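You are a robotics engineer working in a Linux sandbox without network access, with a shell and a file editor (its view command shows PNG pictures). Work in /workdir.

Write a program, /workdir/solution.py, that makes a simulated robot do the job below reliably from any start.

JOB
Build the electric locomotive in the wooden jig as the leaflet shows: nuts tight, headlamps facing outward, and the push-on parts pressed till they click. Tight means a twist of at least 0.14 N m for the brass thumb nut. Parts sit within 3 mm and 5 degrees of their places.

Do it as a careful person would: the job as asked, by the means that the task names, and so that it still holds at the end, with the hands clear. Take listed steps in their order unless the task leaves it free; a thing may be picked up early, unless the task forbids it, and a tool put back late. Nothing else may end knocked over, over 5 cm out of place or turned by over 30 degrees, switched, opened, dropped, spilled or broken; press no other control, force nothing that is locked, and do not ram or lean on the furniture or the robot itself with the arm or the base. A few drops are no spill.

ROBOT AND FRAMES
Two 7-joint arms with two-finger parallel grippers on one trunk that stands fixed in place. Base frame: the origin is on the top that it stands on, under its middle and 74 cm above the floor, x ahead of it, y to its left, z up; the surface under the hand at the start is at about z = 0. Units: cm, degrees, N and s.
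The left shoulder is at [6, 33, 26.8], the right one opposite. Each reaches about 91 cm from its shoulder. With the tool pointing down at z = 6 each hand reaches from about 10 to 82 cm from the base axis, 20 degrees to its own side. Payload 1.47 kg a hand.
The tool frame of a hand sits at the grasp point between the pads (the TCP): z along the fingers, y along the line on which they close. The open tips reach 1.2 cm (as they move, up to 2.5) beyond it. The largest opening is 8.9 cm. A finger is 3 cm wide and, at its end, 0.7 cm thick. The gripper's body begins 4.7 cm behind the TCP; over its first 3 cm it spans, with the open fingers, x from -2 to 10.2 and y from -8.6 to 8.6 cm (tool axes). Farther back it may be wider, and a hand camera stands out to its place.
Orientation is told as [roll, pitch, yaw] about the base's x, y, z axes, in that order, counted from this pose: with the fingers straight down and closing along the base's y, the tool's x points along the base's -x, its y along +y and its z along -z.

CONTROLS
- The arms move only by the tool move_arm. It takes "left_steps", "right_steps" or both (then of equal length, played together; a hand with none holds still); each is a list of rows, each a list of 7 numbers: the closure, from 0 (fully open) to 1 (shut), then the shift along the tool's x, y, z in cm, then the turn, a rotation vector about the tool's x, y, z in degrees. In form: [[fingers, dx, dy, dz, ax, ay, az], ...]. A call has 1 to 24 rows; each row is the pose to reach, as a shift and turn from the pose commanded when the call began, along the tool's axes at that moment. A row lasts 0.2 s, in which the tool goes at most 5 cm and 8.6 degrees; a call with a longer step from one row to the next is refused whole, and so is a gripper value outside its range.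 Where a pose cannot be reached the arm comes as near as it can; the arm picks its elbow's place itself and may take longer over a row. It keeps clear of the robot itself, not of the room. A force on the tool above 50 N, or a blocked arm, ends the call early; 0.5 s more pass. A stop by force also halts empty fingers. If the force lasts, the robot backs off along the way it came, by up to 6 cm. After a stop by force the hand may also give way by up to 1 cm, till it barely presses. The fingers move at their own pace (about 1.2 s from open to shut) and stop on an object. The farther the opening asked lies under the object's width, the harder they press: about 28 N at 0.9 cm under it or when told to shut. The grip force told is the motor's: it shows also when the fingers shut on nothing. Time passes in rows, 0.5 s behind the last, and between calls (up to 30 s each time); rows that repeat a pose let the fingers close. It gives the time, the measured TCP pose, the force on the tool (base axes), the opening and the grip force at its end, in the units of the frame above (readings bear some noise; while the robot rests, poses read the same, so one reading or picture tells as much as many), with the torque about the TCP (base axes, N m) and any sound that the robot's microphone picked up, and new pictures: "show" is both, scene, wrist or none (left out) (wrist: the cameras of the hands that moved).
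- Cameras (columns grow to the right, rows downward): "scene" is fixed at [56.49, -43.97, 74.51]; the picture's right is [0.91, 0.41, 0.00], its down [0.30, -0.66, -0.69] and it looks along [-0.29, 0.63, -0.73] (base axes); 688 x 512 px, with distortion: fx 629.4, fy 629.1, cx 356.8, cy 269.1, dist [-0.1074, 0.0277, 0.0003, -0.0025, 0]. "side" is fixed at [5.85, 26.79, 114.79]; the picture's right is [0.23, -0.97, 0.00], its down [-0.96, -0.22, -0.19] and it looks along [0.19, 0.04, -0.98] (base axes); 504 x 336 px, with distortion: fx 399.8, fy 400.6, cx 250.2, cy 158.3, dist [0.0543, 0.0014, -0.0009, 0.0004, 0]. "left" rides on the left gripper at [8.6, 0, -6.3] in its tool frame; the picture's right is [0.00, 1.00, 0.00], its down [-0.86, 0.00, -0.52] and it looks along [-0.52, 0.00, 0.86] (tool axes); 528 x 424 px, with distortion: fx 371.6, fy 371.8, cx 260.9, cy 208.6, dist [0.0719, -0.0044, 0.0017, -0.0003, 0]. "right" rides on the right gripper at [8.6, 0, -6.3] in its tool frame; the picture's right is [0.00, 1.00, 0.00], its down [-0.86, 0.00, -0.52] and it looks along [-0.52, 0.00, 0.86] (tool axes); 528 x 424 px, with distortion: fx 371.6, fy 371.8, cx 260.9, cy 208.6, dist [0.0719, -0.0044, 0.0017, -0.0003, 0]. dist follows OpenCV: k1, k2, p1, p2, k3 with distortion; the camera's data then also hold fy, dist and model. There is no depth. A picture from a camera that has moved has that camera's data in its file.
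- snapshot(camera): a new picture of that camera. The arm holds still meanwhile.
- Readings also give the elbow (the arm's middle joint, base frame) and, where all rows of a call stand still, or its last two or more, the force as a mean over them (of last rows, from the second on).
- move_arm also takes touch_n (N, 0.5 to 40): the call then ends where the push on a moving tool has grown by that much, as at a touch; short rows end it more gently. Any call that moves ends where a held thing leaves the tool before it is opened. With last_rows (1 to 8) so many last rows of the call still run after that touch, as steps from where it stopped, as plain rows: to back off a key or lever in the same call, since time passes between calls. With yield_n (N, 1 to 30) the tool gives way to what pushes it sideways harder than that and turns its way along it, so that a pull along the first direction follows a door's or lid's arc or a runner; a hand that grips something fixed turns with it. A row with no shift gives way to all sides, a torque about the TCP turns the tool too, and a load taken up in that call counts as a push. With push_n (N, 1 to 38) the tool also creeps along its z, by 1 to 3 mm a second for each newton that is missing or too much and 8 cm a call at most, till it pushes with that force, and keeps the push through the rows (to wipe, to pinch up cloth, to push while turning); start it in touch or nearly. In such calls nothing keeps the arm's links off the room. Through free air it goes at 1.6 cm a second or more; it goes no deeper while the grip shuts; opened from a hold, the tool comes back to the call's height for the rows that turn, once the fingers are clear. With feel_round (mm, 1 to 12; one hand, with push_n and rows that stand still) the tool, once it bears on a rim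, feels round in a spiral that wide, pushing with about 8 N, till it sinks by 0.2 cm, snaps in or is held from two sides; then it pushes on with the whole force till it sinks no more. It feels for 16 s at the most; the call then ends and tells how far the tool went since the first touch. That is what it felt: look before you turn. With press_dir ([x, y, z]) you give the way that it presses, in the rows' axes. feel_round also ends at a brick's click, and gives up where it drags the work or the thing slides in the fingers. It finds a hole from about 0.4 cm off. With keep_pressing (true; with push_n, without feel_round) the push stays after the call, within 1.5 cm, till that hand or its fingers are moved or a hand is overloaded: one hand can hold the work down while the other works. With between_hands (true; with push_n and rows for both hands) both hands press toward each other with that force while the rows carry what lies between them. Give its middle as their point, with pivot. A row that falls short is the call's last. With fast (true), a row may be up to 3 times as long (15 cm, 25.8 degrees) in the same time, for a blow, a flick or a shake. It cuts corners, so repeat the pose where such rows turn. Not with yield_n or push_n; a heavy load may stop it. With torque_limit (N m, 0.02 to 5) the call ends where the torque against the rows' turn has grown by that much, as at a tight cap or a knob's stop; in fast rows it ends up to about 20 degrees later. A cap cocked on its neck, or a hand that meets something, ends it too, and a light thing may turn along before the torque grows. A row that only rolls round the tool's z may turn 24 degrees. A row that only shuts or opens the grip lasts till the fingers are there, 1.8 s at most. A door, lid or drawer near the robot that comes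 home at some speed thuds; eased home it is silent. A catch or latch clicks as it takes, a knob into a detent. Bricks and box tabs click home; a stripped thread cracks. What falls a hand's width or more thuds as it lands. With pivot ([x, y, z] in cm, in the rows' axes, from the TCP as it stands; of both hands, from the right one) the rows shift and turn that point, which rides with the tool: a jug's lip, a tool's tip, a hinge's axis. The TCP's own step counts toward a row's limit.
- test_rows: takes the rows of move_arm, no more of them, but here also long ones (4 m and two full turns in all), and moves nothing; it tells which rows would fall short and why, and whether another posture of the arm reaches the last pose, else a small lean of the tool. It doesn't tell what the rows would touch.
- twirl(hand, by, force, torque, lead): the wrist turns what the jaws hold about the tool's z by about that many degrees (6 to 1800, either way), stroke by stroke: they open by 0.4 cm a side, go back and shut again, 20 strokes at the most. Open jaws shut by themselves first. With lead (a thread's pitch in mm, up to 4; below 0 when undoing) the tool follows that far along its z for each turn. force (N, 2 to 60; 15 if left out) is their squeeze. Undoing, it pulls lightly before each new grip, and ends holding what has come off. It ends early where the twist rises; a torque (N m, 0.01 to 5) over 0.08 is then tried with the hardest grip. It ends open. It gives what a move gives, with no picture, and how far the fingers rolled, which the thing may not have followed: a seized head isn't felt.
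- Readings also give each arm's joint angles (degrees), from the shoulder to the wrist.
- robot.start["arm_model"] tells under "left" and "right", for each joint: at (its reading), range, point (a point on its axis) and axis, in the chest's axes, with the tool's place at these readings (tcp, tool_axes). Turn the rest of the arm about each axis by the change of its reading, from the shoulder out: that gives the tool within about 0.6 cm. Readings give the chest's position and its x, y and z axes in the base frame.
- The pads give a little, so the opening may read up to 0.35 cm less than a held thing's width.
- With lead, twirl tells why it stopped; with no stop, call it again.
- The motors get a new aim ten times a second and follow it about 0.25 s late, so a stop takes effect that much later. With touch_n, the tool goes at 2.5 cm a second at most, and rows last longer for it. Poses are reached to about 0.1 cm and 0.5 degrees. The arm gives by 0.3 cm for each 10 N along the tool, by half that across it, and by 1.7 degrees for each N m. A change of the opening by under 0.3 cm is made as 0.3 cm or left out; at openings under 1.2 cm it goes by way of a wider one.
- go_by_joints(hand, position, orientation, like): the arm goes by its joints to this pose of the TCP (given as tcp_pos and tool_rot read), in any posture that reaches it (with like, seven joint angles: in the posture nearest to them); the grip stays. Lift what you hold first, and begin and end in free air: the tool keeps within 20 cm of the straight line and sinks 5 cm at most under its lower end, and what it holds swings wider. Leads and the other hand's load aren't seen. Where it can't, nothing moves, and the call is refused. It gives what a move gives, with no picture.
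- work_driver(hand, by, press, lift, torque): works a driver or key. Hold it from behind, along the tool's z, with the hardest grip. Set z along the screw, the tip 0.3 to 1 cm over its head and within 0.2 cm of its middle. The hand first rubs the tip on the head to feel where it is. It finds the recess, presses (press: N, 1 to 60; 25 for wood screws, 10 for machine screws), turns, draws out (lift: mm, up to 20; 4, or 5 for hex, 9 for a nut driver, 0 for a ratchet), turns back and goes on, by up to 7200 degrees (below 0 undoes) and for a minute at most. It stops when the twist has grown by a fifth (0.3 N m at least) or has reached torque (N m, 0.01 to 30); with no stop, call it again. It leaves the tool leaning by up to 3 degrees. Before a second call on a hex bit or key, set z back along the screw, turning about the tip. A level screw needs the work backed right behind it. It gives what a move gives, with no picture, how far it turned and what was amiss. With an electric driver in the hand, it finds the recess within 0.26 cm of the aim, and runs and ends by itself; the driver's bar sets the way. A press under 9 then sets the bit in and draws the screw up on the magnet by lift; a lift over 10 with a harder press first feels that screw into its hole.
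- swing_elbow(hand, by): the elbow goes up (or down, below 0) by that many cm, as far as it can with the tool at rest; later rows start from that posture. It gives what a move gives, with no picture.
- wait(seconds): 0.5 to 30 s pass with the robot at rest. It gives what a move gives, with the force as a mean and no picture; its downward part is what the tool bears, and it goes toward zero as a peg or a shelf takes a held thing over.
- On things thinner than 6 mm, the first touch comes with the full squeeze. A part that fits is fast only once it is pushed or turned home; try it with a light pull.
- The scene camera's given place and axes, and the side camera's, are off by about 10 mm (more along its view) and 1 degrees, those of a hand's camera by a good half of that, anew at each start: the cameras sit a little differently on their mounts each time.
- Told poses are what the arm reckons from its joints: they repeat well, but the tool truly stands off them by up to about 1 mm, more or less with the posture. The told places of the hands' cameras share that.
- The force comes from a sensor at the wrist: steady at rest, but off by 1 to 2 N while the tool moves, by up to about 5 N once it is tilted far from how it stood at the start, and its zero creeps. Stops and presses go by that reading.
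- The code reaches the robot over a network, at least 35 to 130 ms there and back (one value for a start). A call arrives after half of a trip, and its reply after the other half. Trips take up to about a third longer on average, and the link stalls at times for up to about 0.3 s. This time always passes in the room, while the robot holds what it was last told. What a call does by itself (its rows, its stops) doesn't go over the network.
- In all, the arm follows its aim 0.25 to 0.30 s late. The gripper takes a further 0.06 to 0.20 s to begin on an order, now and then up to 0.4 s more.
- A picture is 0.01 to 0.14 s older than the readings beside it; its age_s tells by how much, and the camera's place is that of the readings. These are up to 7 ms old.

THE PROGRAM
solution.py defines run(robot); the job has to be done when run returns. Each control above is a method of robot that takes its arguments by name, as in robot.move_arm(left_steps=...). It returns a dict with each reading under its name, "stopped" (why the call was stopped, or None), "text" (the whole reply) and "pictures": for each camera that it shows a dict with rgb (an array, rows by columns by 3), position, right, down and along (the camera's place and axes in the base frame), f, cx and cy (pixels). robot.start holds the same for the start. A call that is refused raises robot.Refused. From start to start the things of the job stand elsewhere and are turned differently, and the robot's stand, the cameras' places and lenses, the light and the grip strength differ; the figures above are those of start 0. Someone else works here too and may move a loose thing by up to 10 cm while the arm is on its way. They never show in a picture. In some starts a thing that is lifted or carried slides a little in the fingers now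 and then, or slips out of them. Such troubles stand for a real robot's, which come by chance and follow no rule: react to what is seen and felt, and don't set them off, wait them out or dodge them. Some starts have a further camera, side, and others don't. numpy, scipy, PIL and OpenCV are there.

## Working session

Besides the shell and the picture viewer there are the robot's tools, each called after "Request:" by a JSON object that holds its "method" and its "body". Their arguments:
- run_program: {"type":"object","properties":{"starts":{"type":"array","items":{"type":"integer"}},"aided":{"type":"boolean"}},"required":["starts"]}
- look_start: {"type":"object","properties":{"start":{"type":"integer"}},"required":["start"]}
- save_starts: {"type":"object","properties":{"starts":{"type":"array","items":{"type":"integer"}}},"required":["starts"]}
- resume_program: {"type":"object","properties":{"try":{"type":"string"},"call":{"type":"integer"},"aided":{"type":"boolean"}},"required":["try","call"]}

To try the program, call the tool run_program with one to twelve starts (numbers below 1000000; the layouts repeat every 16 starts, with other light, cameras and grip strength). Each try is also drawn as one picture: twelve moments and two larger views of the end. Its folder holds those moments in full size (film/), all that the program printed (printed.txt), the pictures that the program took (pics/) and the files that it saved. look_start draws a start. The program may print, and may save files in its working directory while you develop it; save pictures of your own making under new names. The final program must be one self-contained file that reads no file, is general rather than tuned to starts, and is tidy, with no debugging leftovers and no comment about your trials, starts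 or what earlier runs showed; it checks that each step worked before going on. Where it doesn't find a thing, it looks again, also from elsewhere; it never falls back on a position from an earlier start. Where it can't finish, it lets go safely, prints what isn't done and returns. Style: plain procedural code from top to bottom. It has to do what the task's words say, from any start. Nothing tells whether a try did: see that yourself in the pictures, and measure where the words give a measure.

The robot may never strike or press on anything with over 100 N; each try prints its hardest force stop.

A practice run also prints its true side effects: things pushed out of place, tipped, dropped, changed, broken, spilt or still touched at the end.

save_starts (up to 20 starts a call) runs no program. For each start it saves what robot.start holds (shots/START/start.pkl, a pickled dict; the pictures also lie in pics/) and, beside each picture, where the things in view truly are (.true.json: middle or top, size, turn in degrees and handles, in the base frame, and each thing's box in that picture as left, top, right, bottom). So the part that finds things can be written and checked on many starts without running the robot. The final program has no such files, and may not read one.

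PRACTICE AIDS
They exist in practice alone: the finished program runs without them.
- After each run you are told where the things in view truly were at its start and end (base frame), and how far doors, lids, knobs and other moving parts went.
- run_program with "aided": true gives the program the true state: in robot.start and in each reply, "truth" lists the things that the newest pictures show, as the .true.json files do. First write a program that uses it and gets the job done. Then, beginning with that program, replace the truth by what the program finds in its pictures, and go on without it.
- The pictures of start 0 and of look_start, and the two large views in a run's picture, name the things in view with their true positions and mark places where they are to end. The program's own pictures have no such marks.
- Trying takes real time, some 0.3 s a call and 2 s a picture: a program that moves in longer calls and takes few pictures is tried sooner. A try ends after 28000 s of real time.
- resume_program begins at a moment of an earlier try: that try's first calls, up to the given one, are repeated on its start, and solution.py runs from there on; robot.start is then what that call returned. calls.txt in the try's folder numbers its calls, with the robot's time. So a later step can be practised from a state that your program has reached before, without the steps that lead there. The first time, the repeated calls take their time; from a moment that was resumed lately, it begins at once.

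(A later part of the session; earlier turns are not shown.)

```bash
cd /workdir && cat src/a_base.py src/e_arm.py src/f_room.py
```

```text
"""Builds the model locomotive of the leaflet in its wooden jig.

The hand cameras map the table and are calibrated on the jig. Every part is then located by fitting a
geometric model to the pictures, picked up, checked in the hand, put on by feel and checked in its seat.
Units are cm, degrees and N. A pose is a 4 x 4 matrix.
"""
from functools import cache

import cv2
import numpy as np
from scipy.optimize import minimize
from scipy.spatial.transform import Rotation

HANDS = ("left", "right")
DOWN = np.diag([-1.0, 1.0, -1.0])
UP = np.array([0.0, 0.0, 1.0])
inv = np.linalg.inv
norm = np.linalg.norm
state = {}


# ---------------------------------------------------------------- poses

def pose(position=(0, 0, 0), turn=(0, 0, 0)):
    """A pose from a position and a rotation vector."""
    T = np.eye(4)
    T[:3, :3] = Rotation.from_rotvec(turn, degrees=True).as_matrix()
    T[:3, 3] = position
    return T


def flat(x, y, z=0.0, yaw=0.0):
    return pose((x, y, z), (0, 0, yaw))


def raised(T, height):
    return flat(0, 0, height) @ T


def tool(position, yaw, tilt=0.0):
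    """A hand pose with the fingers down; a positive tilt leans the wrist away from the camera."""
    T = flat(*position, yaw) @ pose(turn=(0, tilt, 0))
    T[:3, :3] = T[:3, :3] @ DOWN
    return T


def apply(T, points):
    return np.asarray(points) @ T[:3, :3].T + T[:3, 3]


def gap(A, B):
    """Shift and rotation vector from pose A to pose B, in the axes of A."""
    D = inv(A) @ B
    return np.r_[D[:3, 3], Rotation.from_matrix(D[:3, :3]).as_rotvec(degrees=True)]


def yaw_of(T):
    """The turn about the vertical of a hand or of an upright part."""
    return np.degrees(np.arctan2(-T[..., 0, 1], T[..., 1, 1]))


def lean_of(T):
    return np.degrees(np.arccos(np.clip(T[2, 2], -1, 1)))


def wrap(angle, period=360):
    return (angle + period / 2) % period - period / 2


def unit(v):
    return v / (norm(v, axis=-1, keepdims=True) + 1e-12)



# ---------------------------------------------------------------- the arms

WIDEST = 8.89


class Trouble(Exception):
    """A step did not go as planned."""


class Refusal(Trouble):
    """The robot would not make a move."""


def command(name, **arguments):
    try:
        reply = getattr(state["robot"], name)(**arguments)
    except state["robot"].Refused as refusal:
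        raise Refusal(f"{name} was refused: {refusal}")
    if "left_tcp_pos" in reply:
        state["reading"] = reply
    state["clicks"] += "snap" in str(reply.get("heard"))
    if state["held"] and "left the tool" in str(reply.get("stopped")):
        raise Trouble(f"the {state['held']['thing']['kind']} slipped out of the fingers")
    return reply


def reading(hand, name):
    return np.array(state["reading"][f"{hand}_{name}"], float)


def hand_pose(hand):
    T = pose(reading(hand, "tcp_pos"))
    T[:3, :3] = Rotation.from_euler("xyz", reading(hand, "tool_rot"), degrees=True).as_matrix() @ DOWN
    return T


def side_of(hand):
    return 1 if hand == "left" else -1


def other(hand):
    return HANDS[hand == "left"]


def shoulder(hand):
    return np.add(state["arms"][hand]["point"][0], state["chest"])


def forward(hand, angles):
    """For rows of joint angles: the tool's poses, and a point and the axis of each joint."""
    arm = state["arms"][hand]
    turns = np.radians(np.atleast_2d(angles) - arm["at"])[..., None, None]
    T, points, axes = pose(state["chest"]), [], []
    for joint, (point, axis) in enumerate(zip(np.array(arm["point"]), unit(np.array(arm["axis"])))):
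        K = np.cross(np.eye(3), axis)
        step = np.tile(np.eye(4), (len(turns), 1, 1))
        step[:, :3, :3] += np.sin(turns[:, joint]) * K + (1 - np.cos(turns[:, joint])) * (K @ K)
        step[:, :3, 3] = point - step[:, :3, :3] @ point
        T = T @ step
        points.append(T[:, :3, :3] @ point + T[:, :3, 3])
        axes.append(T[:, :3, :3] @ axis)
    grasp = pose(arm["tcp"])
    grasp[:3, :3] = np.transpose(arm["tool_axes"])
    return T @ grasp, np.stack(points, 1), np.stack(axes, 1)


def inverse(hand, poses, near=None):
    """Joint angles with the elbow up for tool poses, and the strain of each posture (infinite if out of reach)."""
    poses = np.reshape(poses, (-1, 4, 4))
    low, high = np.transpose(state["arms"][hand]["range"])
    wrist = poses[:, :3, 3] - 25 * poses[:, :3, 2] - shoulder(hand)
    bearing, radius = np.degrees(np.arctan2(wrist[:, 1], wrist[:, 0])), norm(wrist[:, :2], axis=1)
    q = np.zeros((len(poses), 7))
    q[:, 0] = -side_of(hand) * bearing
    q[:, 1] = np.interp(radius, [20, 45, 70], [-50, 0, 55])
    q[:, 3] = np.interp(radius, [20, 45, 70], [165, 125, 40])
    q[:, 5] = 180 - q[:, 1] - q[:, 3]
    q[:, 6] = side_of(hand) * wrap(yaw_of(poses) - bearing - 180)
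    if near is not None:
        q[:] = near
    for _ in range(22):
        T, points, axes = forward(hand, q)
        twist = Rotation.from_matrix(poses[:, :3, :3] @ T[:, :3, :3].transpose(0, 2, 1)).as_rotvec()
        error = np.c_[poses[:, :3, 3] - T[:, :3, 3], 30 * twist]
        J = np.concatenate([np.cross(axes, T[:, None, :3, 3] - points), 30 * axes], 2)
        excess = np.radians(q - np.clip(q, low + 20, high - 20))
        spring = np.where(excess != 0, 0.3, 0.0)
        pull = spring * excess
        spring[:, 2] += 0.02
        pull[:, 2] += 0.02 * np.radians(q[:, 2])
        damped = J @ J.transpose(0, 2, 1) + (spring + 0.05)[:, :, None] * np.eye(7)
        step = np.degrees(np.linalg.solve(damped, J @ error[..., None] - pull[..., None])[..., 0])
        q = np.clip(q + step * np.minimum(1, 20 / (np.abs(step).max(1, keepdims=True) + 1e-9)), low + 3, high - 3)
    spare = np.minimum(q - low, high - q)
    spare[:, 3] = np.minimum(spare[:, 3], q[:, 3] - 18)
    strain = (np.clip(1 - spare / 35, 0, None) ** 2).sum(1) * 3 + (q[:, 2] / 40) ** 2 + (q[:, 4] / 90) ** 2
    return q, np.where((norm(error, axis=1) < 0.1) & (spare.min(1) > 7), strain, np.inf)


def glide(hand, goal, step=4.5, hold=0, **options):
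    """Moves the tool in a straight line; options go to move_arm."""
    way = gap(hand_pose(hand), goal)
    way[3:] *= norm(way[3:]) > 0.45
    count = int(max(1, np.ceil(norm(way[:3]) / step), np.ceil(norm(way[3:]) / 8)))
    if count + hold > 24:
        reply = glide(hand, hand_pose(hand) @ pose(way[:3] / 2, way[3:] / 2), step, **options)
        return reply if reply["stopped"] else glide(hand, goal, step, hold, **options)
    rows = [[state["closure"][hand], *(way * min(k / count, 1)).tolist()] for k in range(1, count + hold + 1)]
    return command("move_arm", **{hand + "_steps": rows}, **options)


def stand_still(hand, rows, **options):
    return command("move_arm", **{hand + "_steps": [[state["closure"][hand], 0, 0, 0, 0, 0, 0]] * rows}, **options)


def set_fingers(hand, opening):
    state["closure"][hand] = float(np.clip(1 - opening / WIDEST, 0, 1))
    stand_still(hand, 2)


def opening_of(hand):
    return float(reading(hand, "opening"))


def look(hand):
    command("wait", seconds=0.5)
    return make_view(hand, command("snapshot", camera=hand)["pictures"][hand], opening_of(hand))


# ---------------------------------------------------------------- keeping clear

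CELL = 0.25
CORNER = np.array([-36.0, -84.0])
GRID = CORNER + CELL * (np.stack(np.meshgrid(np.arange(512), np.arange(800), indexing="ij"), -1) + 0.5)
BALLS = np.array([5.5, 5.5, 9.5, 6.5, 6.5, 7.5, 6.5, 6.5, 6.5, 7.0, 5.0, 6.0, 4.5, 3.0])


def cells(points, size=CELL):
    i = np.floor((points[..., :2] - CORNER) / size).astype(np.int32)
    return tuple(np.clip(i[..., k], 0, int(GRID.shape[k] * CELL / size) - 1) for k in (0, 1))


def spread(heights, size, count):
    """A height map grown sideways and upward, cell by cell."""
    layers = [np.where(heights > 0, heights, -99).astype(np.float16)]
    for k in range(count):
        heights = cv2.dilate(heights, cv2.getStructuringElement(cv2.MORPH_CROSS if k % 2 else cv2.MORPH_RECT, (3, 3)))
        layers.append(np.where(heights > 0, heights + np.float32(k * size), -99).astype(np.float16))
    return np.stack(layers, -1)


def stamp(heights, kind, T):
    points = apply(T, np.vstack([MODELS[kind]["skin"], MODELS[kind]["edge"]]))
    np.maximum.at(heights, cells(points), points[:, 2])


def on_the_table(*but):
    but += (state["held"]["thing"],) if state["held"] else ()
    return [thing for thing in state["things"] if not any(thing is left_out for left_out in but)]


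def solids_of(things):
    return [(thing["kind"], thing["pose"]) for thing in things]


def obstacles(*but, planned=()):
    """The heights of all that stands on the table, finely for the hand and coarsely for the arm."""
    heights = state["clutter"].copy()
    for kind, T in solids_of(on_the_table(*but)) + list(planned):
        stamp(heights, kind, T)
    coarse = heights.reshape(len(heights) // 4, 4, -1, 4).max((1, 3))
    return spread(heights, CELL, 10), spread(coarse, 1.0, 14)


def fixed_room(points):
    """How far points stay from the walls, the leaflet and the post between the arms."""
    x, y, z = np.moveaxis(points, -1, 0)
    far, left = state["walls"]
    stand = MODELS["leaflet"]
    leaflet = (apply(inv(state["leaflet"]), points) @ stand["normals"].T - stand["levels"]).max(-1) - 0.5
    foot = np.maximum(np.hypot(np.clip(np.abs(x) - 2.5, 0, None), y) - 6.5, z - 11)
    return np.minimum.reduce([far - x, left - y, leaflet, np.hypot(x, y) - 2.5, foot])


def room(layers, size, points):
    """How far points stay from all obstacles, as far as the layers tell."""
    cleared = (points[..., 2, None] > layers[cells(points, size)]).sum(-1)
    return np.minimum(np.maximum(cleared - 1, 0.1 * (cleared > 0)) * size, fixed_room(points).clip(0))


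def lattice(xs, ys, zs):
    return np.stack(np.meshgrid(xs, ys, zs), -1).reshape(-1, 3)


def finger_points(opening):
    tip, half = tip_depth(opening), opening / 2
    one = np.vstack([lattice(np.linspace(-1.5, 1.5, 7), [half, half + 0.7], [tip]),
                     lattice([-1.5, 1.5], [half, half + 0.7], tip - np.arange(0.5, 4.1, 0.7)),
                     lattice([-0.9, -0.3, 0.3, 0.9], [half + 1.4], [tip - 1.1, tip - 2.5, tip - 4])])
    return np.vstack([one, one * [1, -1, 1]])


def body_points(opening):
    knuckle, depth = np.interp(opening, [0, WIDEST], [5.6, 8.6]), np.interp(opening, [0, WIDEST], [-4.2, -6.0])
    links = [(x, y, z) for x in (-1.3, 0, 1.3) for y, z in np.linspace((opening / 2 + 1.4, tip_depth(opening) - 4),
                                                                       (knuckle, depth), 5)]
    one = np.vstack([links, lattice([-2, 0, 2], np.linspace(0, 5.2, 5), [-4.5]),
                     lattice([-3.6, 3.6], [0, 2.6, 5.2], [-11, -14]), lattice([-5.5, -3.1], [0, 1.3, 2.6], [-8.1, -11.6]),
                     lattice([4, 5.6, 7.2, 9, 10.8], [0, 1.3], [-6.2, -9.5])])
    return np.vstack([one, one * [1, -1, 1]])


def carried(poses, points):
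    return np.einsum("nab,kb->nka", poses[:, :3, :3], points) + poses[:, None, :3, 3]


def balls(hand, angles):
    """The middles of balls of radius BALLS that cover an arm from its foot to the camera."""
    T, joints, _ = forward(hand, angles)
    top, upper, elbow, wrist = (joints[:, k] for k in (0, 2, 3, 4))
    links = [top - 20 * UP, top - 12 * UP, top, (top + upper) / 2, upper, elbow,
             (2 * elbow + wrist) / 3, (elbow + 2 * wrist) / 3, wrist]
    ends = carried(T, np.array([(0, 0, -24), (0, 0, -16), (0, 0, -9), (0, 0, -2), (9, 0, -8)]))
    return np.concatenate([np.stack(links, 1), ends], 1)


def arm_room(hand, angles, maps, other_angles):
    """How far the arm stays from the room, from itself and from the other arm."""
    own, beside = balls(hand, angles), balls(other(hand), other_angles)
    apart = norm(own[:, 3:, None] - beside, axis=-1) - BALLS[3:, None] - BALLS
    folded = norm(own[:, 8:, None] - own[:, None, :4], axis=-1) - BALLS[8:, None] - BALLS[:4]
    around = np.minimum(room(maps[1], 1.0, own[:, 3:11]), own[:, 3:11, 2]) - BALLS[3:11]
    return np.minimum.reduce([apart.min((1, 2)) - 2, folded.min((1, 2)) + 1, around.min(1)])


def hand_room(poses, points, maps, floor):
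    """How far points that ride with the tool stay from obstacles; 0 where they come lower than floor."""
    points = carried(poses, points)
    return np.where(points[..., 2] > floor, room(maps[0], CELL, points), 0).min(1)
```

```bash
cd /workdir && cat src/g_move.py src/k_plan.py
```

```text
# ---------------------------------------------------------------- moving through free air

TALLEST_PART = extent("chassis")[2]


def load_points(hand):
    """Points on the fingers and on what they hold, in the tool's axes."""
    points, held = finger_points(opening_of(hand)), state["held"]
    if held and held["hand"] == hand:
        points = np.vstack([points, apply(held["grip"], thinned(MODELS[held["thing"]["kind"]]["skin"], 400))])
    return points


def sweep(stops):
    """Closely spaced joint angles on the way through the given ones."""
    return np.vstack([np.linspace(a, b, 2 + int((np.abs(b - a) * [1, 1, 0.5, 0.7, 0.4, 0.4, 0.2]).max() / 1.2))
                      for a, b in zip(stops, stops[1:])])


def way_is_clear(hand, stops, maps):
    """Whether the way by the joints keeps its distance, or at least as much of it as its two ends have."""
    angles = sweep(stops)
    poses = forward(hand, angles)[0]
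    floor = TALLEST_PART + 0.2 if norm(poses[:, :2, 3] - poses[0, :2, 3], axis=1).max() > 14 else 1.0
    for gaps, wanted in ((arm_room(hand, angles, maps, reading(other(hand), "joint angles")), 2.0),
                         (hand_room(poses, load_points(hand), maps, floor), 1.5),
                         (hand_room(poses, body_points(opening_of(hand)), maps, floor), 2.0)):
        first = gaps[0] if gaps[0] < 0 else np.clip(gaps[0], 0.25, wanted)
        last = np.clip(gaps[-1], 0.25, wanted)
        between = max(min(first, last), 0.25)
        if (gaps + 0.01 < np.interp(np.linspace(0, 4, len(gaps)), [0, 1, 3, 4], [first, between, between, last])).any():
            return False
    return True


def at_height(T, height):
    return raised(T, max(0.0, height - T[2, 3]))


def around_shoulder(hand, bearing, radius, height):
    place = shoulder(hand)[:2] + radius * np.array([np.cos(np.radians(bearing)), np.sin(np.radians(bearing))])
    return tool((*place, height), bearing + 180)


def bearing_of(hand, T):
    x, y = T[:2, 3] - shoulder(hand)[:2]
    return np.degrees(np.arctan2(y, x))


def find_way(hand, goal, maps, detours=(False, True)):
    """The lowest clear way to a pose: straight up, by the joints, straight down. None if there is none."""
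    start, now = hand_pose(hand), reading(hand, "joint angles")
    for detour in detours:
        for height in (0, 8, 10, 12, 14, 16, 19, 22, 26, 30, 36):
            stops = [at_height(start, height), at_height(goal, height), goal]
            if detour:
                stops[1:1] = [around_shoulder(hand, bearing_of(hand, T), 35, max(T[2, 3], 12)) for T in stops[:2]]
            angles, strain = inverse(hand, stops)
            lift, reached = inverse(hand, stops[0], now)
            angles[0], strain[0] = (lift[0], reached[0]) if height > start[2, 3] else (now, 0)
            if np.isfinite(strain).all() and way_is_clear(hand, angles[:-1], maps):
                if arm_room(hand, sweep(angles[-2:]), maps, reading(other(hand), "joint angles")).min() > 0:
                    return stops[:-1], angles[:-1]
    return None


def checked(hand, reply, goal):
    if reply["stopped"] or norm(gap(hand_pose(hand), goal) * [1, 1, 1, 0.2, 0.2, 0.2]) > 1.0:
        raise Trouble(f"the {hand} arm stopped on its way: {reply['stopped']}")


def jump(hand, goal, angles):
    turn = Rotation.from_matrix(goal[:3, :3] @ DOWN).as_euler("xyz", degrees=True)
    checked(hand, command("go_by_joints", hand=hand, position=goal[:3, 3].tolist(), orientation=turn.tolist(),
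                          like=angles.tolist()), goal)


def follow(hand, before, after, goal):
    """Goes from one posture to another by the joints; where that is refused, in short straight pieces."""
    try:
        jump(hand, goal, after)
    except Refusal:
        for T in list(forward(hand, sweep([before, after])[6:-3:6])[0]) + [goal]:
            checked(hand, glide(hand, T), T)


def travel(hand, goal):
    way = find_way(hand, goal, obstacles())
    if way is None:
        raise Trouble(f"the {hand} arm has no clear way")
    stops, angles = way
    if stops[0][2, 3] > hand_pose(hand)[2, 3] + 0.2:
        checked(hand, glide(hand, stops[0]), stops[0])
    for stop, before, after in zip(stops[1:], angles, angles[1:]):
        pieces = np.linspace(before, after, 2 + int(abs(after[0] - before[0]) / 55))
        for first, last, T in zip(pieces, pieces[1:], list(forward(hand, pieces)[0][1:-1]) + [stop]):
            follow(hand, first, last, T)
    if stops[-1][2, 3] > goal[2, 3] + 0.01:
        checked(hand, glide(hand, goal, step=3.0), goal)


def with_room(hand, poses):
    """Those of the poses at which the arm, the hand and its load keep well clear of everything."""
    poses, maps = np.array(poses), obstacles()
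    angles, strain = inverse(hand, poses)
    clear = np.isfinite(strain) & (arm_room(hand, angles, maps, reading(other(hand), "joint angles")) > 0.5)
    points = np.vstack([load_points(hand), finger_points(WIDEST), body_points(WIDEST)])
    return poses[clear & (hand_room(poses, points, maps, 1.0) >= 1)]


def travel_to_any(hand, poses):
    """Goes to the first of some poses to which there is a way. Returns whether there was one."""
    for goal in with_room(hand, poses)[:4]:
        if find_way(hand, goal, obstacles()):
            travel(hand, goal)
            return True
    return False


def parking(hand):
    return around_shoulder(hand, 15 if hand == "left" else -45, 27, 50)


def park(hand):
    if norm(hand_pose(hand)[:3, 3] - parking(hand)[:3, 3]) > 2:
        travel(hand, parking(hand))


def camera_at(hand, position, yaw, tilt):
    T = tool(position, yaw, tilt)
    T[:3, 3] -= T[:3, :3] @ state["mount"][hand][:3, 3]
    return T


def looking_at(hand, point, distance, yaw, tilt):
    along = (tool((0, 0, 0), yaw, tilt) @ state["mount"][hand])[:3, 2]
    return camera_at(hand, point - distance * along, yaw, tilt)


# ---------------------------------------------------------------- choosing hand, grip and way

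# The pairs of faces by which each part can be held: the axis across them, the two ends of the part along that
# axis, and the span of the faces sideways and upward.
FACES = dict(
    chassis=[("y", -1.2, 1.2, -2.5, 2.5, 0, 1.6)],
    wheelset=[("y", -1.9, 1.9, -0.9, 0.9, 0.55, 2.35), ("x", -1.45, 1.45, 1.5, 1.5, 1.3, 1.6),
              ("x", -1.45, 1.45, -1.5, -1.5, 1.3, 1.6)],
    motor=[("y", -0.85, 0.85, -1.7, 1.7, 0.3, 1.7), ("z", 0, 2.0, -1.7, 1.7, -0.6, 0.6)],
    footplate=[("y", -2.9, 2.9, -3, 3, 0.5, 1.4)],
    disc=[("y", -1.7, 1.7, 0, 0, 0, 1.4)],
    nut=[("y", -1.1, 1.1, 0, 0, 0, 1.1)],
    board=[("x", -1.3, 1.3, -2, 2, 0, 1.0), ("y", -2.05, 2.05, -1.3, 1.3, 0, 1.0)],
    speaker=[("y", -1.1, 1.1, 0, 0, 0.9, 1.4)],
    cab=[("y", -2.8, 2.8, -2.5, 2.5, 2, 5.2), ("x", -2.95, 2.95, -2.5, 2.5, 2, 5.2)],
    bonnet=[("y", -2.2, 2.2, -2.5, 2.5, 0.5, 2.45), ("x", -3.1, 3.1, -2, 2, 0.5, 3.0)],
    coupling=[("y", -0.6, 0.6, -0.6, 0.6, 0, 1.5), ("x", -0.6, 1.8, 0, 0, 0, 1.0), ("y", -0.19, 0.19, 1.0, 1.8, 0, 1.0)],
    roof=[("y", -1.4, 1.4, -2, 2, 1.45, 2.1), ("x", -2.0, 2.0, -1.2, 1.2, 1.45, 2.1), ("x", -3.3, 3.3, -2, 2, 0.6, 1.25)],
    pantograph=[("y", -1.2, 1.2, 0.5, 1.9, 0, 0.8), ("y", -1.2, 1.2, -1.9, -0.5, 0, 0.8),
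                ("x", -2.23, 2.23, -0.9, 0.9, 1.5, 1.6)],
    lamp=[("y", -0.6, 0.6, -0.5, 0.5, 0, 1.5), ("x", -0.8, 0.7, -0.25, 0.25, 1.15, 1.65), ("z", 0, 2.0, -0.5, 0.5, 0, 0)])
# The grips that leave room in the seat: the number of the pair of faces, the offset and the height of the fingertips.
FITTING = dict(chassis=[(0, 0, 0.35)], wheelset=[(0, 0, 0.7)], motor=[(0, 0, 1.05)], footplate=[(0, 0, 0.35)],
               disc=[(0, 0, 0.55)], nut=[(0, 0, 0.3)], board=[(0, 0, 0.3)], speaker=[(0, 0, 0.5)],
               cab=[(0, 0, 3.0), (1, 0, 3.0)], bonnet=[(0, 0, 1.0)], coupling=[(0, 1.0, 0.35)],
               roof=[(0, 0, 1.5)], pantograph=[(0, 2.05, 0.2)], lamp=[(0, 0, 0.25)])
GRIP = np.dtype([("tool", float, (4, 4)), ("width", float), ("penalty", float), ("group", int), ("use", "U7")])
LEANS = (0, 10, 20, 30, 40, 50, 60, 75, 90, 105, 120, 130, 140, 150, 165, 180)


def tip_places(faces, corners, lean):
    """Places of the fingertips on a pair of faces, with penalties. The first suits turning the part over."""
    back = np.array([np.sin(np.radians(lean)), np.cos(np.radians(lean))])
    aside = back[::-1] * [1, -1]
    low, high = np.array(faces[3::2]), np.array(faces[4::2])
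    centre, margin = (low + high) / 2, 1.4 * np.abs(aside) + 0.1
    first = np.clip(centre - 0.7 * back, np.where(back > 0.01, corners.min(0) + margin, -np.inf),
                    np.where(back < -0.01, corners.max(0) - margin, np.inf))
    tips = np.vstack([first, centre + lattice(np.arange(-2.4, 2.5, 0.3), np.arange(-1.2, 1.5, 0.3), [0])[:, :2] @ [aside, back]])
    points = low + (high - low) * lattice(*[np.linspace(0.05, 0.95, 8)] * 2, [0])[:, :2] - tips[:, None]
    covered = (np.abs(points @ aside) < 1.3) & (points @ back > 0)
    whole = np.prod(np.maximum(high - low, 0.6))
    area = covered.mean(1) * whole
    off_centre = norm((points * covered[..., None]).sum(1) / (covered.sum(1)[:, None] + 1e-9) + tips - centre, axis=1)
    penalty = 3 * np.clip(1 - area / min(whole, 0.8), 0, 1) + off_centre + 0.4 * np.abs((tips - centre) @ aside)
    return [(tip, cost, k == 0) for k, (tip, cost) in enumerate(zip(tips, penalty)) if area[k] > min(0.3, 0.4 * whole)]


@cache
def grips_of(kind):
    """Poses of the tool in a part's axes, in groups of like direction."""
    model, found, group = MODELS[kind], [], 0
    for number, faces in enumerate(FACES[kind]):
        axis, near, far = faces[:3]
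        width, reach = far - near, pose((0, 0, -tip_depth(far - near)))
        plane = pose((near + far) / 2 * (np.array(list("xyz")) == axis), dict(x=(0, 0, 90), y=(0, 0, 0), z=(90, 0, 0))[axis])
        corners = apply(inv(plane), np.vstack(model["corners"]))[:, ::2]
        for lean in LEANS + tuple(-lean for lean in LEANS[1:-1]):
            places = [(tip, 1 + 0.7 * number + cost, "turning" if first else "")
                      for tip, cost, first in tip_places(faces, corners, lean)]
            places += [(tip, 0, "fitting") for k, *tip in FITTING[kind] if k == number and lean == 0]
            for flip in (0, 180):
                turned = pose(turn=(0, lean, 0)) @ tool((0, 0, 0), flip) @ reach
                tools = np.array([plane @ flat(x, 0, z) @ turned for (x, z), _, _ in places])
                clear = depths(model, carried(tools, body_points(width)[::3]).reshape(-1, 3)).reshape(len(tools), -1).min(1) > 0.5
                edge = carried(inv(tools), model["edge"][thinned(np.arange(len(model["edge"])), 600)])
                between = (np.abs(edge[..., 0]) < 1.7) & (edge[..., 2] < tip_depth(width))
                clear &= ~(between & (np.abs(edge[..., 1]) > width / 2 + 0.1)).any(1)
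                found += [(T, width, cost, group, use) for T, (_, cost, use), ok in zip(tools, places, clear) if ok]
                group += 1
    return np.array(found, GRIP)


def finger_room(poses, width, maps):
    """The room that the fingers have, opened a little or well beyond a width."""
    return np.array([hand_room(poses, finger_points(min(width + spare, WIDEST)), maps, -1) for spare in (0.6, 1.4)])


def hand_costs(places, grips, maps, seats=False):
    """For each place of a part and each grip: how cramped the hand is (infinite where it has no room)."""
    poses = places[:, None] @ grips["tool"]
    lowest = poses[..., 2, 3] + poses[..., 2, 2] * tip_depth(grips["width"]) - 1.4 * np.abs(poses[..., 2, 0])
    possible = (poses[..., 2, 2] < -0.45) & (poses[..., 2, 0] > -0.68) & (np.abs(poses[..., 2, 1]) < 0.2) & (lowest > 0.06)
    cost = np.where(possible & ((grips["use"] == "fitting") | (not seats)), 0.0, np.inf)
    for width in set(grips["width"]):
        chosen = np.isfinite(cost) & (grips["width"] == width)
        body = hand_room(poses[chosen], body_points(min(width + 1.0, WIDEST)), maps, 0.5)
        fingers = np.ones((2, len(body))) if seats else finger_room(poses[chosen], width, maps)
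        cramped = 0.6 * np.clip(2 - body, 0, 2) + 2 * np.clip(0.75 - fingers, 0, 1).sum(0) + np.abs(poses[chosen, 2, 0])
        cost[chosen] = np.where((body > 0.3) & (fingers[0] > 0), cramped + 8 * (fingers[0] < 0.2), np.inf)
    return cost


def grip_costs(places, grips, maps, seats=False):
    """For each place of a part, hand and grip: how awkward it is to hold the part there."""
    poses, cost = places[:, None] @ grips["tool"], hand_costs(places, grips, maps, seats)
    costs = np.full((len(places), 2, len(grips)), np.inf)
    for k, hand in enumerate(HANDS):
        wrist = norm(poses[..., :3, 3] - 25 * poses[..., :3, 2] - shoulder(hand), axis=-1)
        chosen = np.isfinite(cost) & (wrist < 80)
        if chosen.any():
            angles, strain = inverse(hand, poses[chosen])
            clear = arm_room(hand, angles, maps, inverse(other(hand), parking(other(hand)))[0])
            costs[:, k][chosen] = np.where(clear > 0.3, cost[chosen] + strain + 0.5 * np.clip(3 - clear, 0, 3), np.inf)
    return costs.reshape(len(places), 2 * len(grips))


def worth_trying(grips, starts, maps):
    """The grips for fitting and turning, and of each other group those that suit the part's present place best."""
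    cost = hand_costs(starts, grips, maps) + grips["penalty"]
    keep = grips["use"] != ""
    for group in set(grips["group"][np.isfinite(cost).any(0)]):
        keep[np.where(grips["group"] == group, cost, np.inf).argmin(1)] = True
    return grips[keep]


def free_places(thing, rests, maps):
    """Poses on the table with room round them, well off the jig: near the part, between the arms and before each."""
    floor, kind = np.insert(GRID, 2, 0, -1), thing["kind"]
    by_the_jig = (np.abs(apply(inv(state["things"][0]["pose"]), floor)[..., :2]) < (15, 7)).all(-1)
    taken = (maps[0][..., 0] > 0) | ~work_area() | (GRID[..., 0] < 4) | (fixed_room(floor) < 2) | by_the_jig
    distance = cv2.distanceTransform(np.uint8(~taken), cv2.DIST_L2, 5) * CELL - norm(extent(kind)[:2]) / 2
    spots = []
    for anchor in (middle(kind, thing["pose"])[:2], (40, 0), (20, 0), (40, 30), (40, -30), (25, 60)):
        cost = norm(GRID - anchor, axis=-1) + 5 * np.clip(5 - distance, 0, None) + 50 * np.clip(1.5 - distance, 0, None)
        spot = GRID.reshape(-1, 2)[cost.argmin()]
        if all(norm(spot - other_spot) > 6 for other_spot in spots):
            spots.append(spot)
    places = np.vstack([placements(spots, range(0, 360, 45), rest) for rest in rests])
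    return places[hand_room(places, thinned(MODELS[kind]["skin"], 300), maps, -1) >= 1]


def ways_to_take(thing):
    return likenesses(thing["kind"], thing["pose"])[:12 if thing["kind"] in ROUND else 1]


def setback_costs(thing, grips):
    """For each hand and grip: a penalty for the times that it went wrong with a part in this place."""
    costs = np.zeros((2, len(grips)))
    for move in state["setbacks"]:
        if move["thing"]["kind"] == thing["kind"] and norm(move["start"][:3, 3] - thing["pose"][:3, 3]) < 2:
            costs[HANDS.index(move["hand"]), grips["group"] == move["group"]] += 3
    return costs.ravel()


def plan(thing, seats, direct=True):
    """The first move on the easiest way of a part to one of its seats, with stops on the table where needed or asked."""
    kind, maps, starts = thing["kind"], obstacles(thing), ways_to_take(thing)
    goals = np.vstack([likenesses(kind, seat) for seat in seats])
    seated = len(goals)
    grips = grips_of(kind)[grips_of(kind)["use"] == "fitting"]
    taking = grip_costs(starts, grips, maps) + setback_costs(thing, grips)
    leaving = grip_costs(goals, grips, maps, seats=True)
    if (taking.min(0) + leaving.min(0)).min() > 7 or not direct:
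        grips = worth_trying(grips_of(kind), starts, maps)
        penalty = np.tile(grips["penalty"], 2)
        taking = grip_costs(starts, grips, maps) + penalty + setback_costs(thing, grips)
        leaving = grip_costs(goals, grips, maps, seats=True)
        lying = pose(-middle(kind, thing["pose"]) * [1, 1, 0]) @ thing["pose"]
        rests = [resting(kind, UPRIGHT[0])] + [lying] * int(lying[2, 2] < 0.9)
        rests += [resting(kind, turn) for turn in any_way_up(kind)[1:] if lying[2, 2] < -0.5 < pose(turn=turn)[2, 2]]
        stops = free_places(thing, rests, maps if direct else obstacles())
        useful = np.isfinite(taking).reshape(-1, len(grips)).any(0) | (grips["use"] == "fitting")
        useful |= (grips["use"] == "turning") & (len(rests) > 1)
        at_stops = np.full((len(stops), 2 * len(grips)), np.inf)
        at_stops[:, np.tile(useful, 2)] = grip_costs(stops, grips[useful], maps)
        at_stops += 0.02 * norm(stops[:, :2, 3] - starts[0, :2, 3], axis=1)[:, None]
        onward = np.full(len(stops), np.inf)
        for _ in range(4):
            onward = 5 + (at_stops + penalty + np.minimum(leaving.min(0), (at_stops + onward[:, None]).min(0, initial=np.inf))).min(1)
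        leaving = np.vstack([leaving + (0 if direct else np.inf), at_stops + onward[:, None]])
        goals = np.vstack([goals, stops])
    total = taking.min(0) + leaving.min(0)
    best = total.argmin()
    grip, goal = grips[best % len(grips)], leaving[:, best].argmin()
    return dict(thing=thing, cost=total[best], hand=HANDS[best // len(grips)], grip=grip["tool"], width=grip["width"],
                group=grip["group"], start=starts[taking[:, best].argmin()], goal=goals[goal], seated=goal < seated)


def cost_of_taking(thing, *gone, planned=()):
    """The cost of the easiest grip on a loose part, with some things gone or more solids in their planned places."""
    maps, starts = obstacles(thing, *gone, planned=planned), ways_to_take(thing)
    grips = worth_trying(grips_of(thing["kind"]), starts, maps)
    return (grip_costs(starts, grips, maps) + np.tile(grips["penalty"], 2)).min()
```

```bash
cd /workdir && cat src/l_handle.py src/m_seat.py
```

```text
# ---------------------------------------------------------------- taking a part and putting it down

# Where a part that has slid in the fingers is looked for: shifts along the tool's x and z, and a turn between the pads.
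SLIDES = ((0, 0, 0), (0, 0.35, 0), (0, 0.8, 0), (-0.35, 0, 0), (0, 0.1, 8), (0, 0.1, -8), (0, 0.3, 17), (0, 0.3, -17))


def creep(hand, goal, step=0.3, touch=3.0):
    """Moves slowly, no farther than to a touch. Returns whether it got there."""
    return not glide(hand, goal, step, touch_n=touch)["stopped"]


def rise(hand, height):
    goal = raised(hand_pose(hand), height)
    checked(hand, glide(hand, goal, step=1.0), goal)


def nearest_likeness(kind, T, wanted):
    """The pose in which a part looks as it does in T and that is turned most like another."""
    if kind in ROUND:
        turn = (inv(T) @ wanted)[:2, :2]
        return T @ flat(0, 0, 0, np.degrees(np.arctan2(turn[1, 0] - turn[0, 1], turn.trace())))
    return max(likenesses(kind, T), key=lambda P: (P[:3, :3] * wanted[:3, :3]).sum())


def offset(kind, A, B):
    """How far apart two poses of a part are, in cm and in degrees."""
    return norm(middle(kind, A) - middle(kind, B)), norm(gap(A, nearest_likeness(kind, B, A))[3:])


def relocate(thing, view):
    """Fits a loose part anew near its last place. Returns whether it is there."""
    kind, T = thing["kind"], thing["pose"]
    cover([view], surroundings(thing))
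    here = middle(kind, T) * [1, 1, 0]
    rests = [pose(-here) @ T]
    if kind == "lamp" and abs(T[2, 1]) > 0.9:
        rests.append(resting(kind, (-90 * np.sign(T[2, 1]), 0, 0)))
    places = here + lattice(*[(0, -0.7, 0.7)] * 2, [0])
    poses = [T] + [P for rest in rests for P, _ in likely_poses(kind, rest, places, [view])]
    best = max((judged(kind, P, [view]) for P in poses), key=lambda guess: guess["merit"])
    if best["merit"] > 0.22:
        thing["pose"] = nearest_likeness(kind, best["pose"], T)
    return best["merit"] > 0.22


def viewpoints(hand, thing, grasp):
    """Poses near a grasp from which the camera has a part in full view, the best first."""
    point, near = middle(thing["kind"], thing["pose"]), 16 + 0.5 * extent(thing["kind"]).max()
    tilt = np.degrees(np.arcsin(grasp[2, 0]))
    return [looking_at(hand, point, near + farther, yaw_of(grasp) + turn, max(tilt, least))
            for least in (-5, -15, -25, -45) for turn in (0, 40, -40) for farther in (0, 5, 11)]


def roomy_opening(grasp, width, *but):
    """How far the fingers can open round a part without meeting its neighbours."""
    maps = obstacles(*but)
    openings = np.minimum(width + np.array([0.5, 0.8, 1.1, 1.4]), WIDEST)
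    rooms = [min(hand_room(grasp[None], finger_points(opening), maps, -1)[0], 0.5) for opening in openings]
    return openings[len(rooms) - 1 - np.argmax(rooms[::-1])]


def holds(hand, width):
    return state["closure"][hand] == 1 and abs(opening_of(hand) - width) < 0.3


def held_pose():
    return hand_pose(state["held"]["hand"]) @ state["held"]["grip"]


def fit_in_hand(view, kind, grip, spread, slides=SLIDES[:1]):
    """Fits a part between the fingers to a picture. Returns its pose in the tool's axes and how well that matches."""
    pads, found = pose((0, 0, tip_depth(view["opening"]) - 0.5)), []
    for x, z, turn in slides:
        slid = bool(x or z or turn)
        guess = view["tool"] @ pads @ pose((x, 0, z), (0, turn, 0)) @ inv(pads) @ grip
        change, match = refine([(kind, guess)], [view], spread, (12, 9) * slid + (7, 4, 2.5, 1.5, 1.2),
                               solids_of(assembly()), 500, view["tool"])
        found.append((nearest_likeness(kind, inv(view["tool"]) @ change @ guess, grip), match - 0.08 * slid))
    return max(found, key=lambda fit: fit[1])


def check_grip():
    """Looks at the held part. Returns the picture and whether the part still sits in the fingers as it was taken."""
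    held = state["held"]
    kind, view, match = held["thing"]["kind"], look(held["hand"]), 1.0
    if not holds(held["hand"], held["width"]):
        raise Trouble(f"the {kind} is no longer in the fingers")
    shown, possible = (len(visible_edges(view, MODELS[kind], view["tool"] @ held["grip"], blockers))
                       for blockers in (solids_of(assembly()), ()))
    if shown > 0.7 * possible:
        held["grip"], match = fit_in_hand(view, kind, held["grip"], (0.2, 0.1, 0.003, 0.2, 2, 1), SLIDES)
    covered = silhouette(view, [(kind, view["tool"] @ held["grip"])]) | finger_mask(view)
    view["screened"] = cv2.dilate(covered, np.ones((13, 13), np.uint8))
    shift, turn = offset(kind, held["taken"], held["grip"])
    return view, shift < 0.2 and turn < 3 and match > 0.45 * held["match"]


def take(hand, thing, width):
    """Shuts the fingers on the part between them, checks that they have it and sees how it sits."""
    set_fingers(hand, 0)
    view, kind = look(hand), thing["kind"]
    grip, match = fit_in_hand(view, kind, inv(view["tool"]) @ thing["pose"], (0.1, 0.1, 0.003, 0.1, 0.1, 2))
    if not holds(hand, width) or match < 0.22:
        raise Trouble(f"the fingers did not get the {kind} as they should")
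    state["held"] = dict(hand=hand, thing=thing, width=width, grip=grip, taken=grip, match=match)


def pick_up(move):
    """Takes a part as planned. Returns False if a close look calls for a new plan."""
    hand, thing = move["hand"], move["thing"]
    kind, thing["pose"] = thing["kind"], move["start"]
    park(other(hand))
    if not travel_to_any(hand, viewpoints(hand, thing, thing["pose"] @ move["grip"])):
        raise Trouble(f"the {hand} camera cannot get a view of the {kind}")
    set_fingers(hand, np.clip(move["width"] + 1.4, 5.0, WIDEST))
    if not relocate(thing, look(hand)):
        forget(thing)
        raise Trouble(f"the {kind} is not where it was")
    if norm(gap(move["start"], thing["pose"]) * [1, 1, 1, 0.08, 0.08, 0.08]) > 1.0:
        return False
    grasp = thing["pose"] @ move["grip"]
    set_fingers(hand, roomy_opening(grasp, move["width"], thing))
    travel(hand, raised(grasp, 4.0))
    if not creep(hand, grasp):
        raise Trouble(f"the fingers met something on their way to the {kind}")
    take(hand, thing, move["width"])
    rise(hand, 2.0)
    return True


def let_go(place, spare, height):
    held, state["held"] = state["held"], None
    held["thing"]["pose"] = place
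    set_fingers(held["hand"], min(opening_of(held["hand"]) + spare, WIDEST))
    rise(held["hand"], height)


def put_down(place):
    """Stands the held part on the table."""
    held = state["held"]
    travel(held["hand"], raised(place @ inv(held["grip"]), 2.5))
    check_grip()
    goal = place @ inv(held["grip"])
    if goal[2, 2] > -0.4 or norm(gap(hand_pose(held["hand"]), goal)[3:]) > 12:
        goal = pose(place[:3, 3] - held_pose()[:3, 3]) @ hand_pose(held["hand"])
    creep(held["hand"], raised(goal, -1.0), 0.2, 2.0)
    if held_pose()[2, 3] > place[2, 3] + 1.5:
        raise Trouble(f"something is in the way of the {held['thing']['kind']} on the table")
    let_go(place, roomy_opening(goal, held["width"]) - held["width"], 4.0)


# ---------------------------------------------------------------- fitting a part

# The leaflet's steps. Each part has what it sits on, its distance from the middle (a pair has one each way), its
# height over the underside of the chassis, and how far it has to be lifted to come clear of its seat.
STEPS = dict(chassis=("jig", 0, 0, 1.2), wheelset=("chassis", 3.6, -0.35, 3.15), motor=("chassis", 0, 1.2, 1.6),
             footplate=("chassis", 0, 1.5, 2.7), disc=("chassis", 6.4, 3.1, 2.4), nut=("chassis", 6.4, 4.5, 1.0),
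             board=("footplate", 0, 3.1, 0.65), speaker=("board", 0, 4.1, 0.7), cab=("footplate", 0, 3.1, 2.4),
             bonnet=("footplate", 6.07, 3.1, 5.2), coupling=("footplate", 10.75, 1.98, 0.95),
             roof=("cab", 0, 7.7, 0.6), pantograph=("roof", 0, 9.8, 0.6), lamp=("bonnet", 8.07, 6.3, 0.7))
# How far over its seat the hand leaves a part that it cannot take all the way down.
LEFT_HIGH = dict(motor=0.55, nut=0.5)
# The parts that click, each with the opening and the height at which the fingertips can press on it.
PUSH_ON = dict(board=(1.0, 1.0), speaker=(0, 1.4), roof=(1.0, 2.1), pantograph=(0, 2.66), lamp=(0, 2.0))
TIGHT = 0.2


def assembly():
    return [thing for thing in state["things"] if "seat" in thing]


def seats_of(kind):
    """A part's seats in the jig's axes."""
    _, x, z, _ = STEPS[kind]
    return [flat(0, 0, 2.6, yaw) @ flat(x, 0, z) for yaw in ((0, 180) if x else (0,))]


def open_seats(kind):
    taken = [thing["seat"][:3, 3] for thing in assembly() if thing["kind"] == kind]
    return [seat for seat in seats_of(kind) if all(norm(seat[:3, 3] - place) > 1 for place in taken)]


def host_of(kind, seat):
    """The fitted part that a seat is on; until there is one, the jig."""
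    hosts = [thing for thing in assembly() if thing["kind"] == STEPS[kind][0]]
    return min(hosts or assembly()[:1], key=lambda host: norm(host["seat"][:3, 3] - seat[:3, 3]))


def seat_pose(kind, seat):
    host = host_of(kind, seat)
    return host["pose"] @ inv(host["seat"]) @ seat


def sight_assembly(views, host):
    """Fits all that is built so far to pictures, then one part of it by itself. Returns whether it was found."""
    built = assembly()
    change, match = refine(solids_of(built), views, (0.4, 0.4, 0.003, 0.003, 0.003, 0.7), (14, 9, 6, 4, 2.5, 1.5, 1.2),
                           (), 600, host["pose"])
    if match < 0.2:
        return False
    for thing in built:
        thing["pose"] = change @ thing["pose"]
    rest = solids_of(thing for thing in built if thing is not host)
    change, _ = refine(solids_of([host]), views, (0.03, 0.03, 0.003, 0.003, 0.003, 0.2), (2.5, 1.5, 1.2), rest, 900, host["pose"])
    host["pose"] = change @ host["pose"]
    return True


def line_up(seat, views):
    """Looks at the held part and at its seat. Returns the pose of the tool at which the part would be home."""
    kind = state["held"]["thing"]["kind"]
    view, steady = check_grip()
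    if not steady:
        raise Trouble(f"the {kind} has slid in the fingers")
    views.append(view)
    if not sight_assembly(views, host_of(kind, seat)):
        raise Trouble("the locomotive does not look as it should")
    return nearest_likeness(kind, seat_pose(kind, seat), held_pose()) @ inv(state["held"]["grip"])


def bring_over(hand, seat, goal):
    """Carries the held part to just over its seat, with a look from the side and one from there."""
    kind, views = state["held"]["thing"]["kind"], []
    lead, beside = STEPS[kind][3], 7.5 if extent(kind).max() > 10 else 3.0
    outward = pose(0.3 * goal[:3, 0] * (kind == "bonnet"))
    if not travel_to_any(hand, [raised(goal @ inv(state["held"]["grip"]), lead + up) @ flat(0, side * beside)
                                for up in (5, 8) for side in (1, -1, 0)]):
        raise Trouble(f"the {hand} arm has no way to the seat of the {kind}")
    above = outward @ raised(line_up(seat, views), lead + 0.6)
    high = at_height(above, hand_pose(hand)[2, 3])
    checked(hand, glide(hand, high, 2.0), high)
    if not creep(hand, above, 0.5):
        raise Trouble(f"the {kind} met something over its seat")
    home = line_up(seat, views)
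    creep(hand, outward @ raised(home, lead + 0.3))
    if kind == "bonnet" and creep(hand, outward @ raised(home, 0.8)):
        creep(hand, raised(home, 0.8), 0.1)
    return home


def bear_down(hand, force):
    """Pushes lightly, giving way sideways, until the hand sinks no more."""
    for _ in range(5):
        before = hand_pose(hand)[2, 3]
        stand_still(hand, 6, push_n=force, yield_n=1)
        if before - hand_pose(hand)[2, 3] < 0.08:
            return


def lower_into_seat(hand, home):
    """Lets the held part down; where it catches, it is felt into place."""
    kind = state["held"]["thing"]["kind"]
    low_enough = home[2, 3] + LEFT_HIGH.get(kind, 0) + (0.33 if kind in PUSH_ON else 0.3)
    for width in (3, 5):
        creep(hand, raised(home, LEFT_HIGH.get(kind, 0) - 0.3), 0.15, 2.5)
        bear_down(hand, 4)
        if hand_pose(hand)[2, 3] > low_enough:
            stand_still(hand, 8, push_n=5 if kind in LEFT_HIGH else 8, feel_round=width)
            bear_down(hand, 4)
        if hand_pose(hand)[2, 3] <= low_enough:
            return
        stand_still(hand, 6, push_n=1, yield_n=1)
        rise(hand, 0.5)
        creep(hand, at_height(home, hand_pose(hand)[2, 3]), 0.15)
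    raise Trouble(f"the {kind} does not go into its seat")


def press(hand, clicks, give):
    """Pushes harder and harder until a click is heard, or until the fingers slide."""
    top = hand_pose(hand)[2, 3]
    for force in (10, 14, 18, 22, 26, 30, 34):
        if state["clicks"] > clicks or hand_pose(hand)[2, 3] < top - 0.3:
            break
        stand_still(hand, 8, push_n=force, yield_n=give)
    stand_still(hand, 6, push_n=6, yield_n=1)


def press_from_above(hand, thing, home, clicks):
    """Presses a part home with the fingertips."""
    opening, top = PUSH_ON[thing["kind"]]
    set_fingers(hand, opening)
    goal = pose(thing["pose"][:3, 3] + (top + tip_depth(opening)) * UP - home[:3, 3]) @ home
    creep(hand, at_height(goal, hand_pose(hand)[2, 3]), 0.5)
    creep(hand, raised(goal, 0.8), 0.5)
    creep(hand, raised(goal, -0.3), 0.15, 2.5)
    press(hand, clicks, 5)
    stand_still(hand, 6, push_n=1, yield_n=1)
    set_fingers(hand, opening + 0.6)
    rise(hand, 4.0)


def tighten(hand):
    """Screws the held nut down. Returns whether it came tight; the fingers end open."""
    for _ in range(6):
        if "torque" in str(command("twirl", hand=hand, by=1800, force=20, torque=TIGHT, lead=0.8)["stopped"]):
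            return True
    return False


def sits_well(thing, views):
    """Whether pictures show a part in its seat."""
    rest = solids_of(known for known in assembly() if known is not thing)
    change, match = refine(solids_of([thing]), views, (0.1, 0.1, 0.1, 1, 1, 2), (7, 4, 2.5, 1.5, 1.2), rest, 900, thing["pose"])
    shift, turn = offset(thing["kind"], thing["pose"], change @ thing["pose"])
    return match > 0.3 and shift < 0.3 and turn < 4


def inspect(hand, thing):
    """Checks a part that was just fitted, from where the hand is and if need be from two more sides."""
    set_fingers(hand, 6.0)
    kind, start = thing["kind"], hand_pose(hand)
    for turn in (0, 30, -30):
        goal = looking_at(hand, middle(kind, thing["pose"]), 20, yaw_of(start) + turn, 0)
        if turn == 0 or travel_to_any(hand, [goal]):
            view = look(hand)
            if sight_assembly([view], host_of(kind, thing["seat"])) and sits_well(thing, [view]):
                return True
    return False


def take_out(hand, thing, grasp, width):
    """Takes a part again that does not sit as it should."""
    del thing["seat"]
    set_fingers(hand, min(width + 1.0, WIDEST))
    travel(hand, raised(grasp, 5.0))
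    creep(hand, grasp)
    take(hand, thing, width)
    raise Trouble(f"the {thing['kind']} does not sit as it should")


def fit_part(goal):
    """Puts the held part into its seat, makes it fast and checks it."""
    hand, thing, width = (state["held"][key] for key in ("hand", "thing", "width"))
    kind, clicks = thing["kind"], state["clicks"]
    seat = min(open_seats(kind), key=lambda seat: norm(seat_pose(kind, seat)[:3, 3] - goal[:3, 3]))
    home = bring_over(hand, seat, goal)
    lower_into_seat(hand, home)
    if kind in PUSH_ON:
        press(hand, clicks, 1)
    stand_still(hand, 6, push_n=2 if kind == "nut" else 1, yield_n=1)
    if kind == "nut" and not tighten(hand):
        state["faults"].append("a nut did not come tight")
    grasp = hand_pose(hand)
    thing["seat"] = seat
    let_go(seat_pose(kind, seat), 0.6, 5.0)
    if kind in PUSH_ON and state["clicks"] == clicks:
        press_from_above(hand, thing, home, clicks)
    fast = kind == "nut" or state["clicks"] > clicks
    if not inspect(hand, thing) or kind in PUSH_ON and not fast:
        if not fast:
            take_out(hand, thing, grasp, width)
        state["faults"].append(f"a {kind} is fast but may not sit true")
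```

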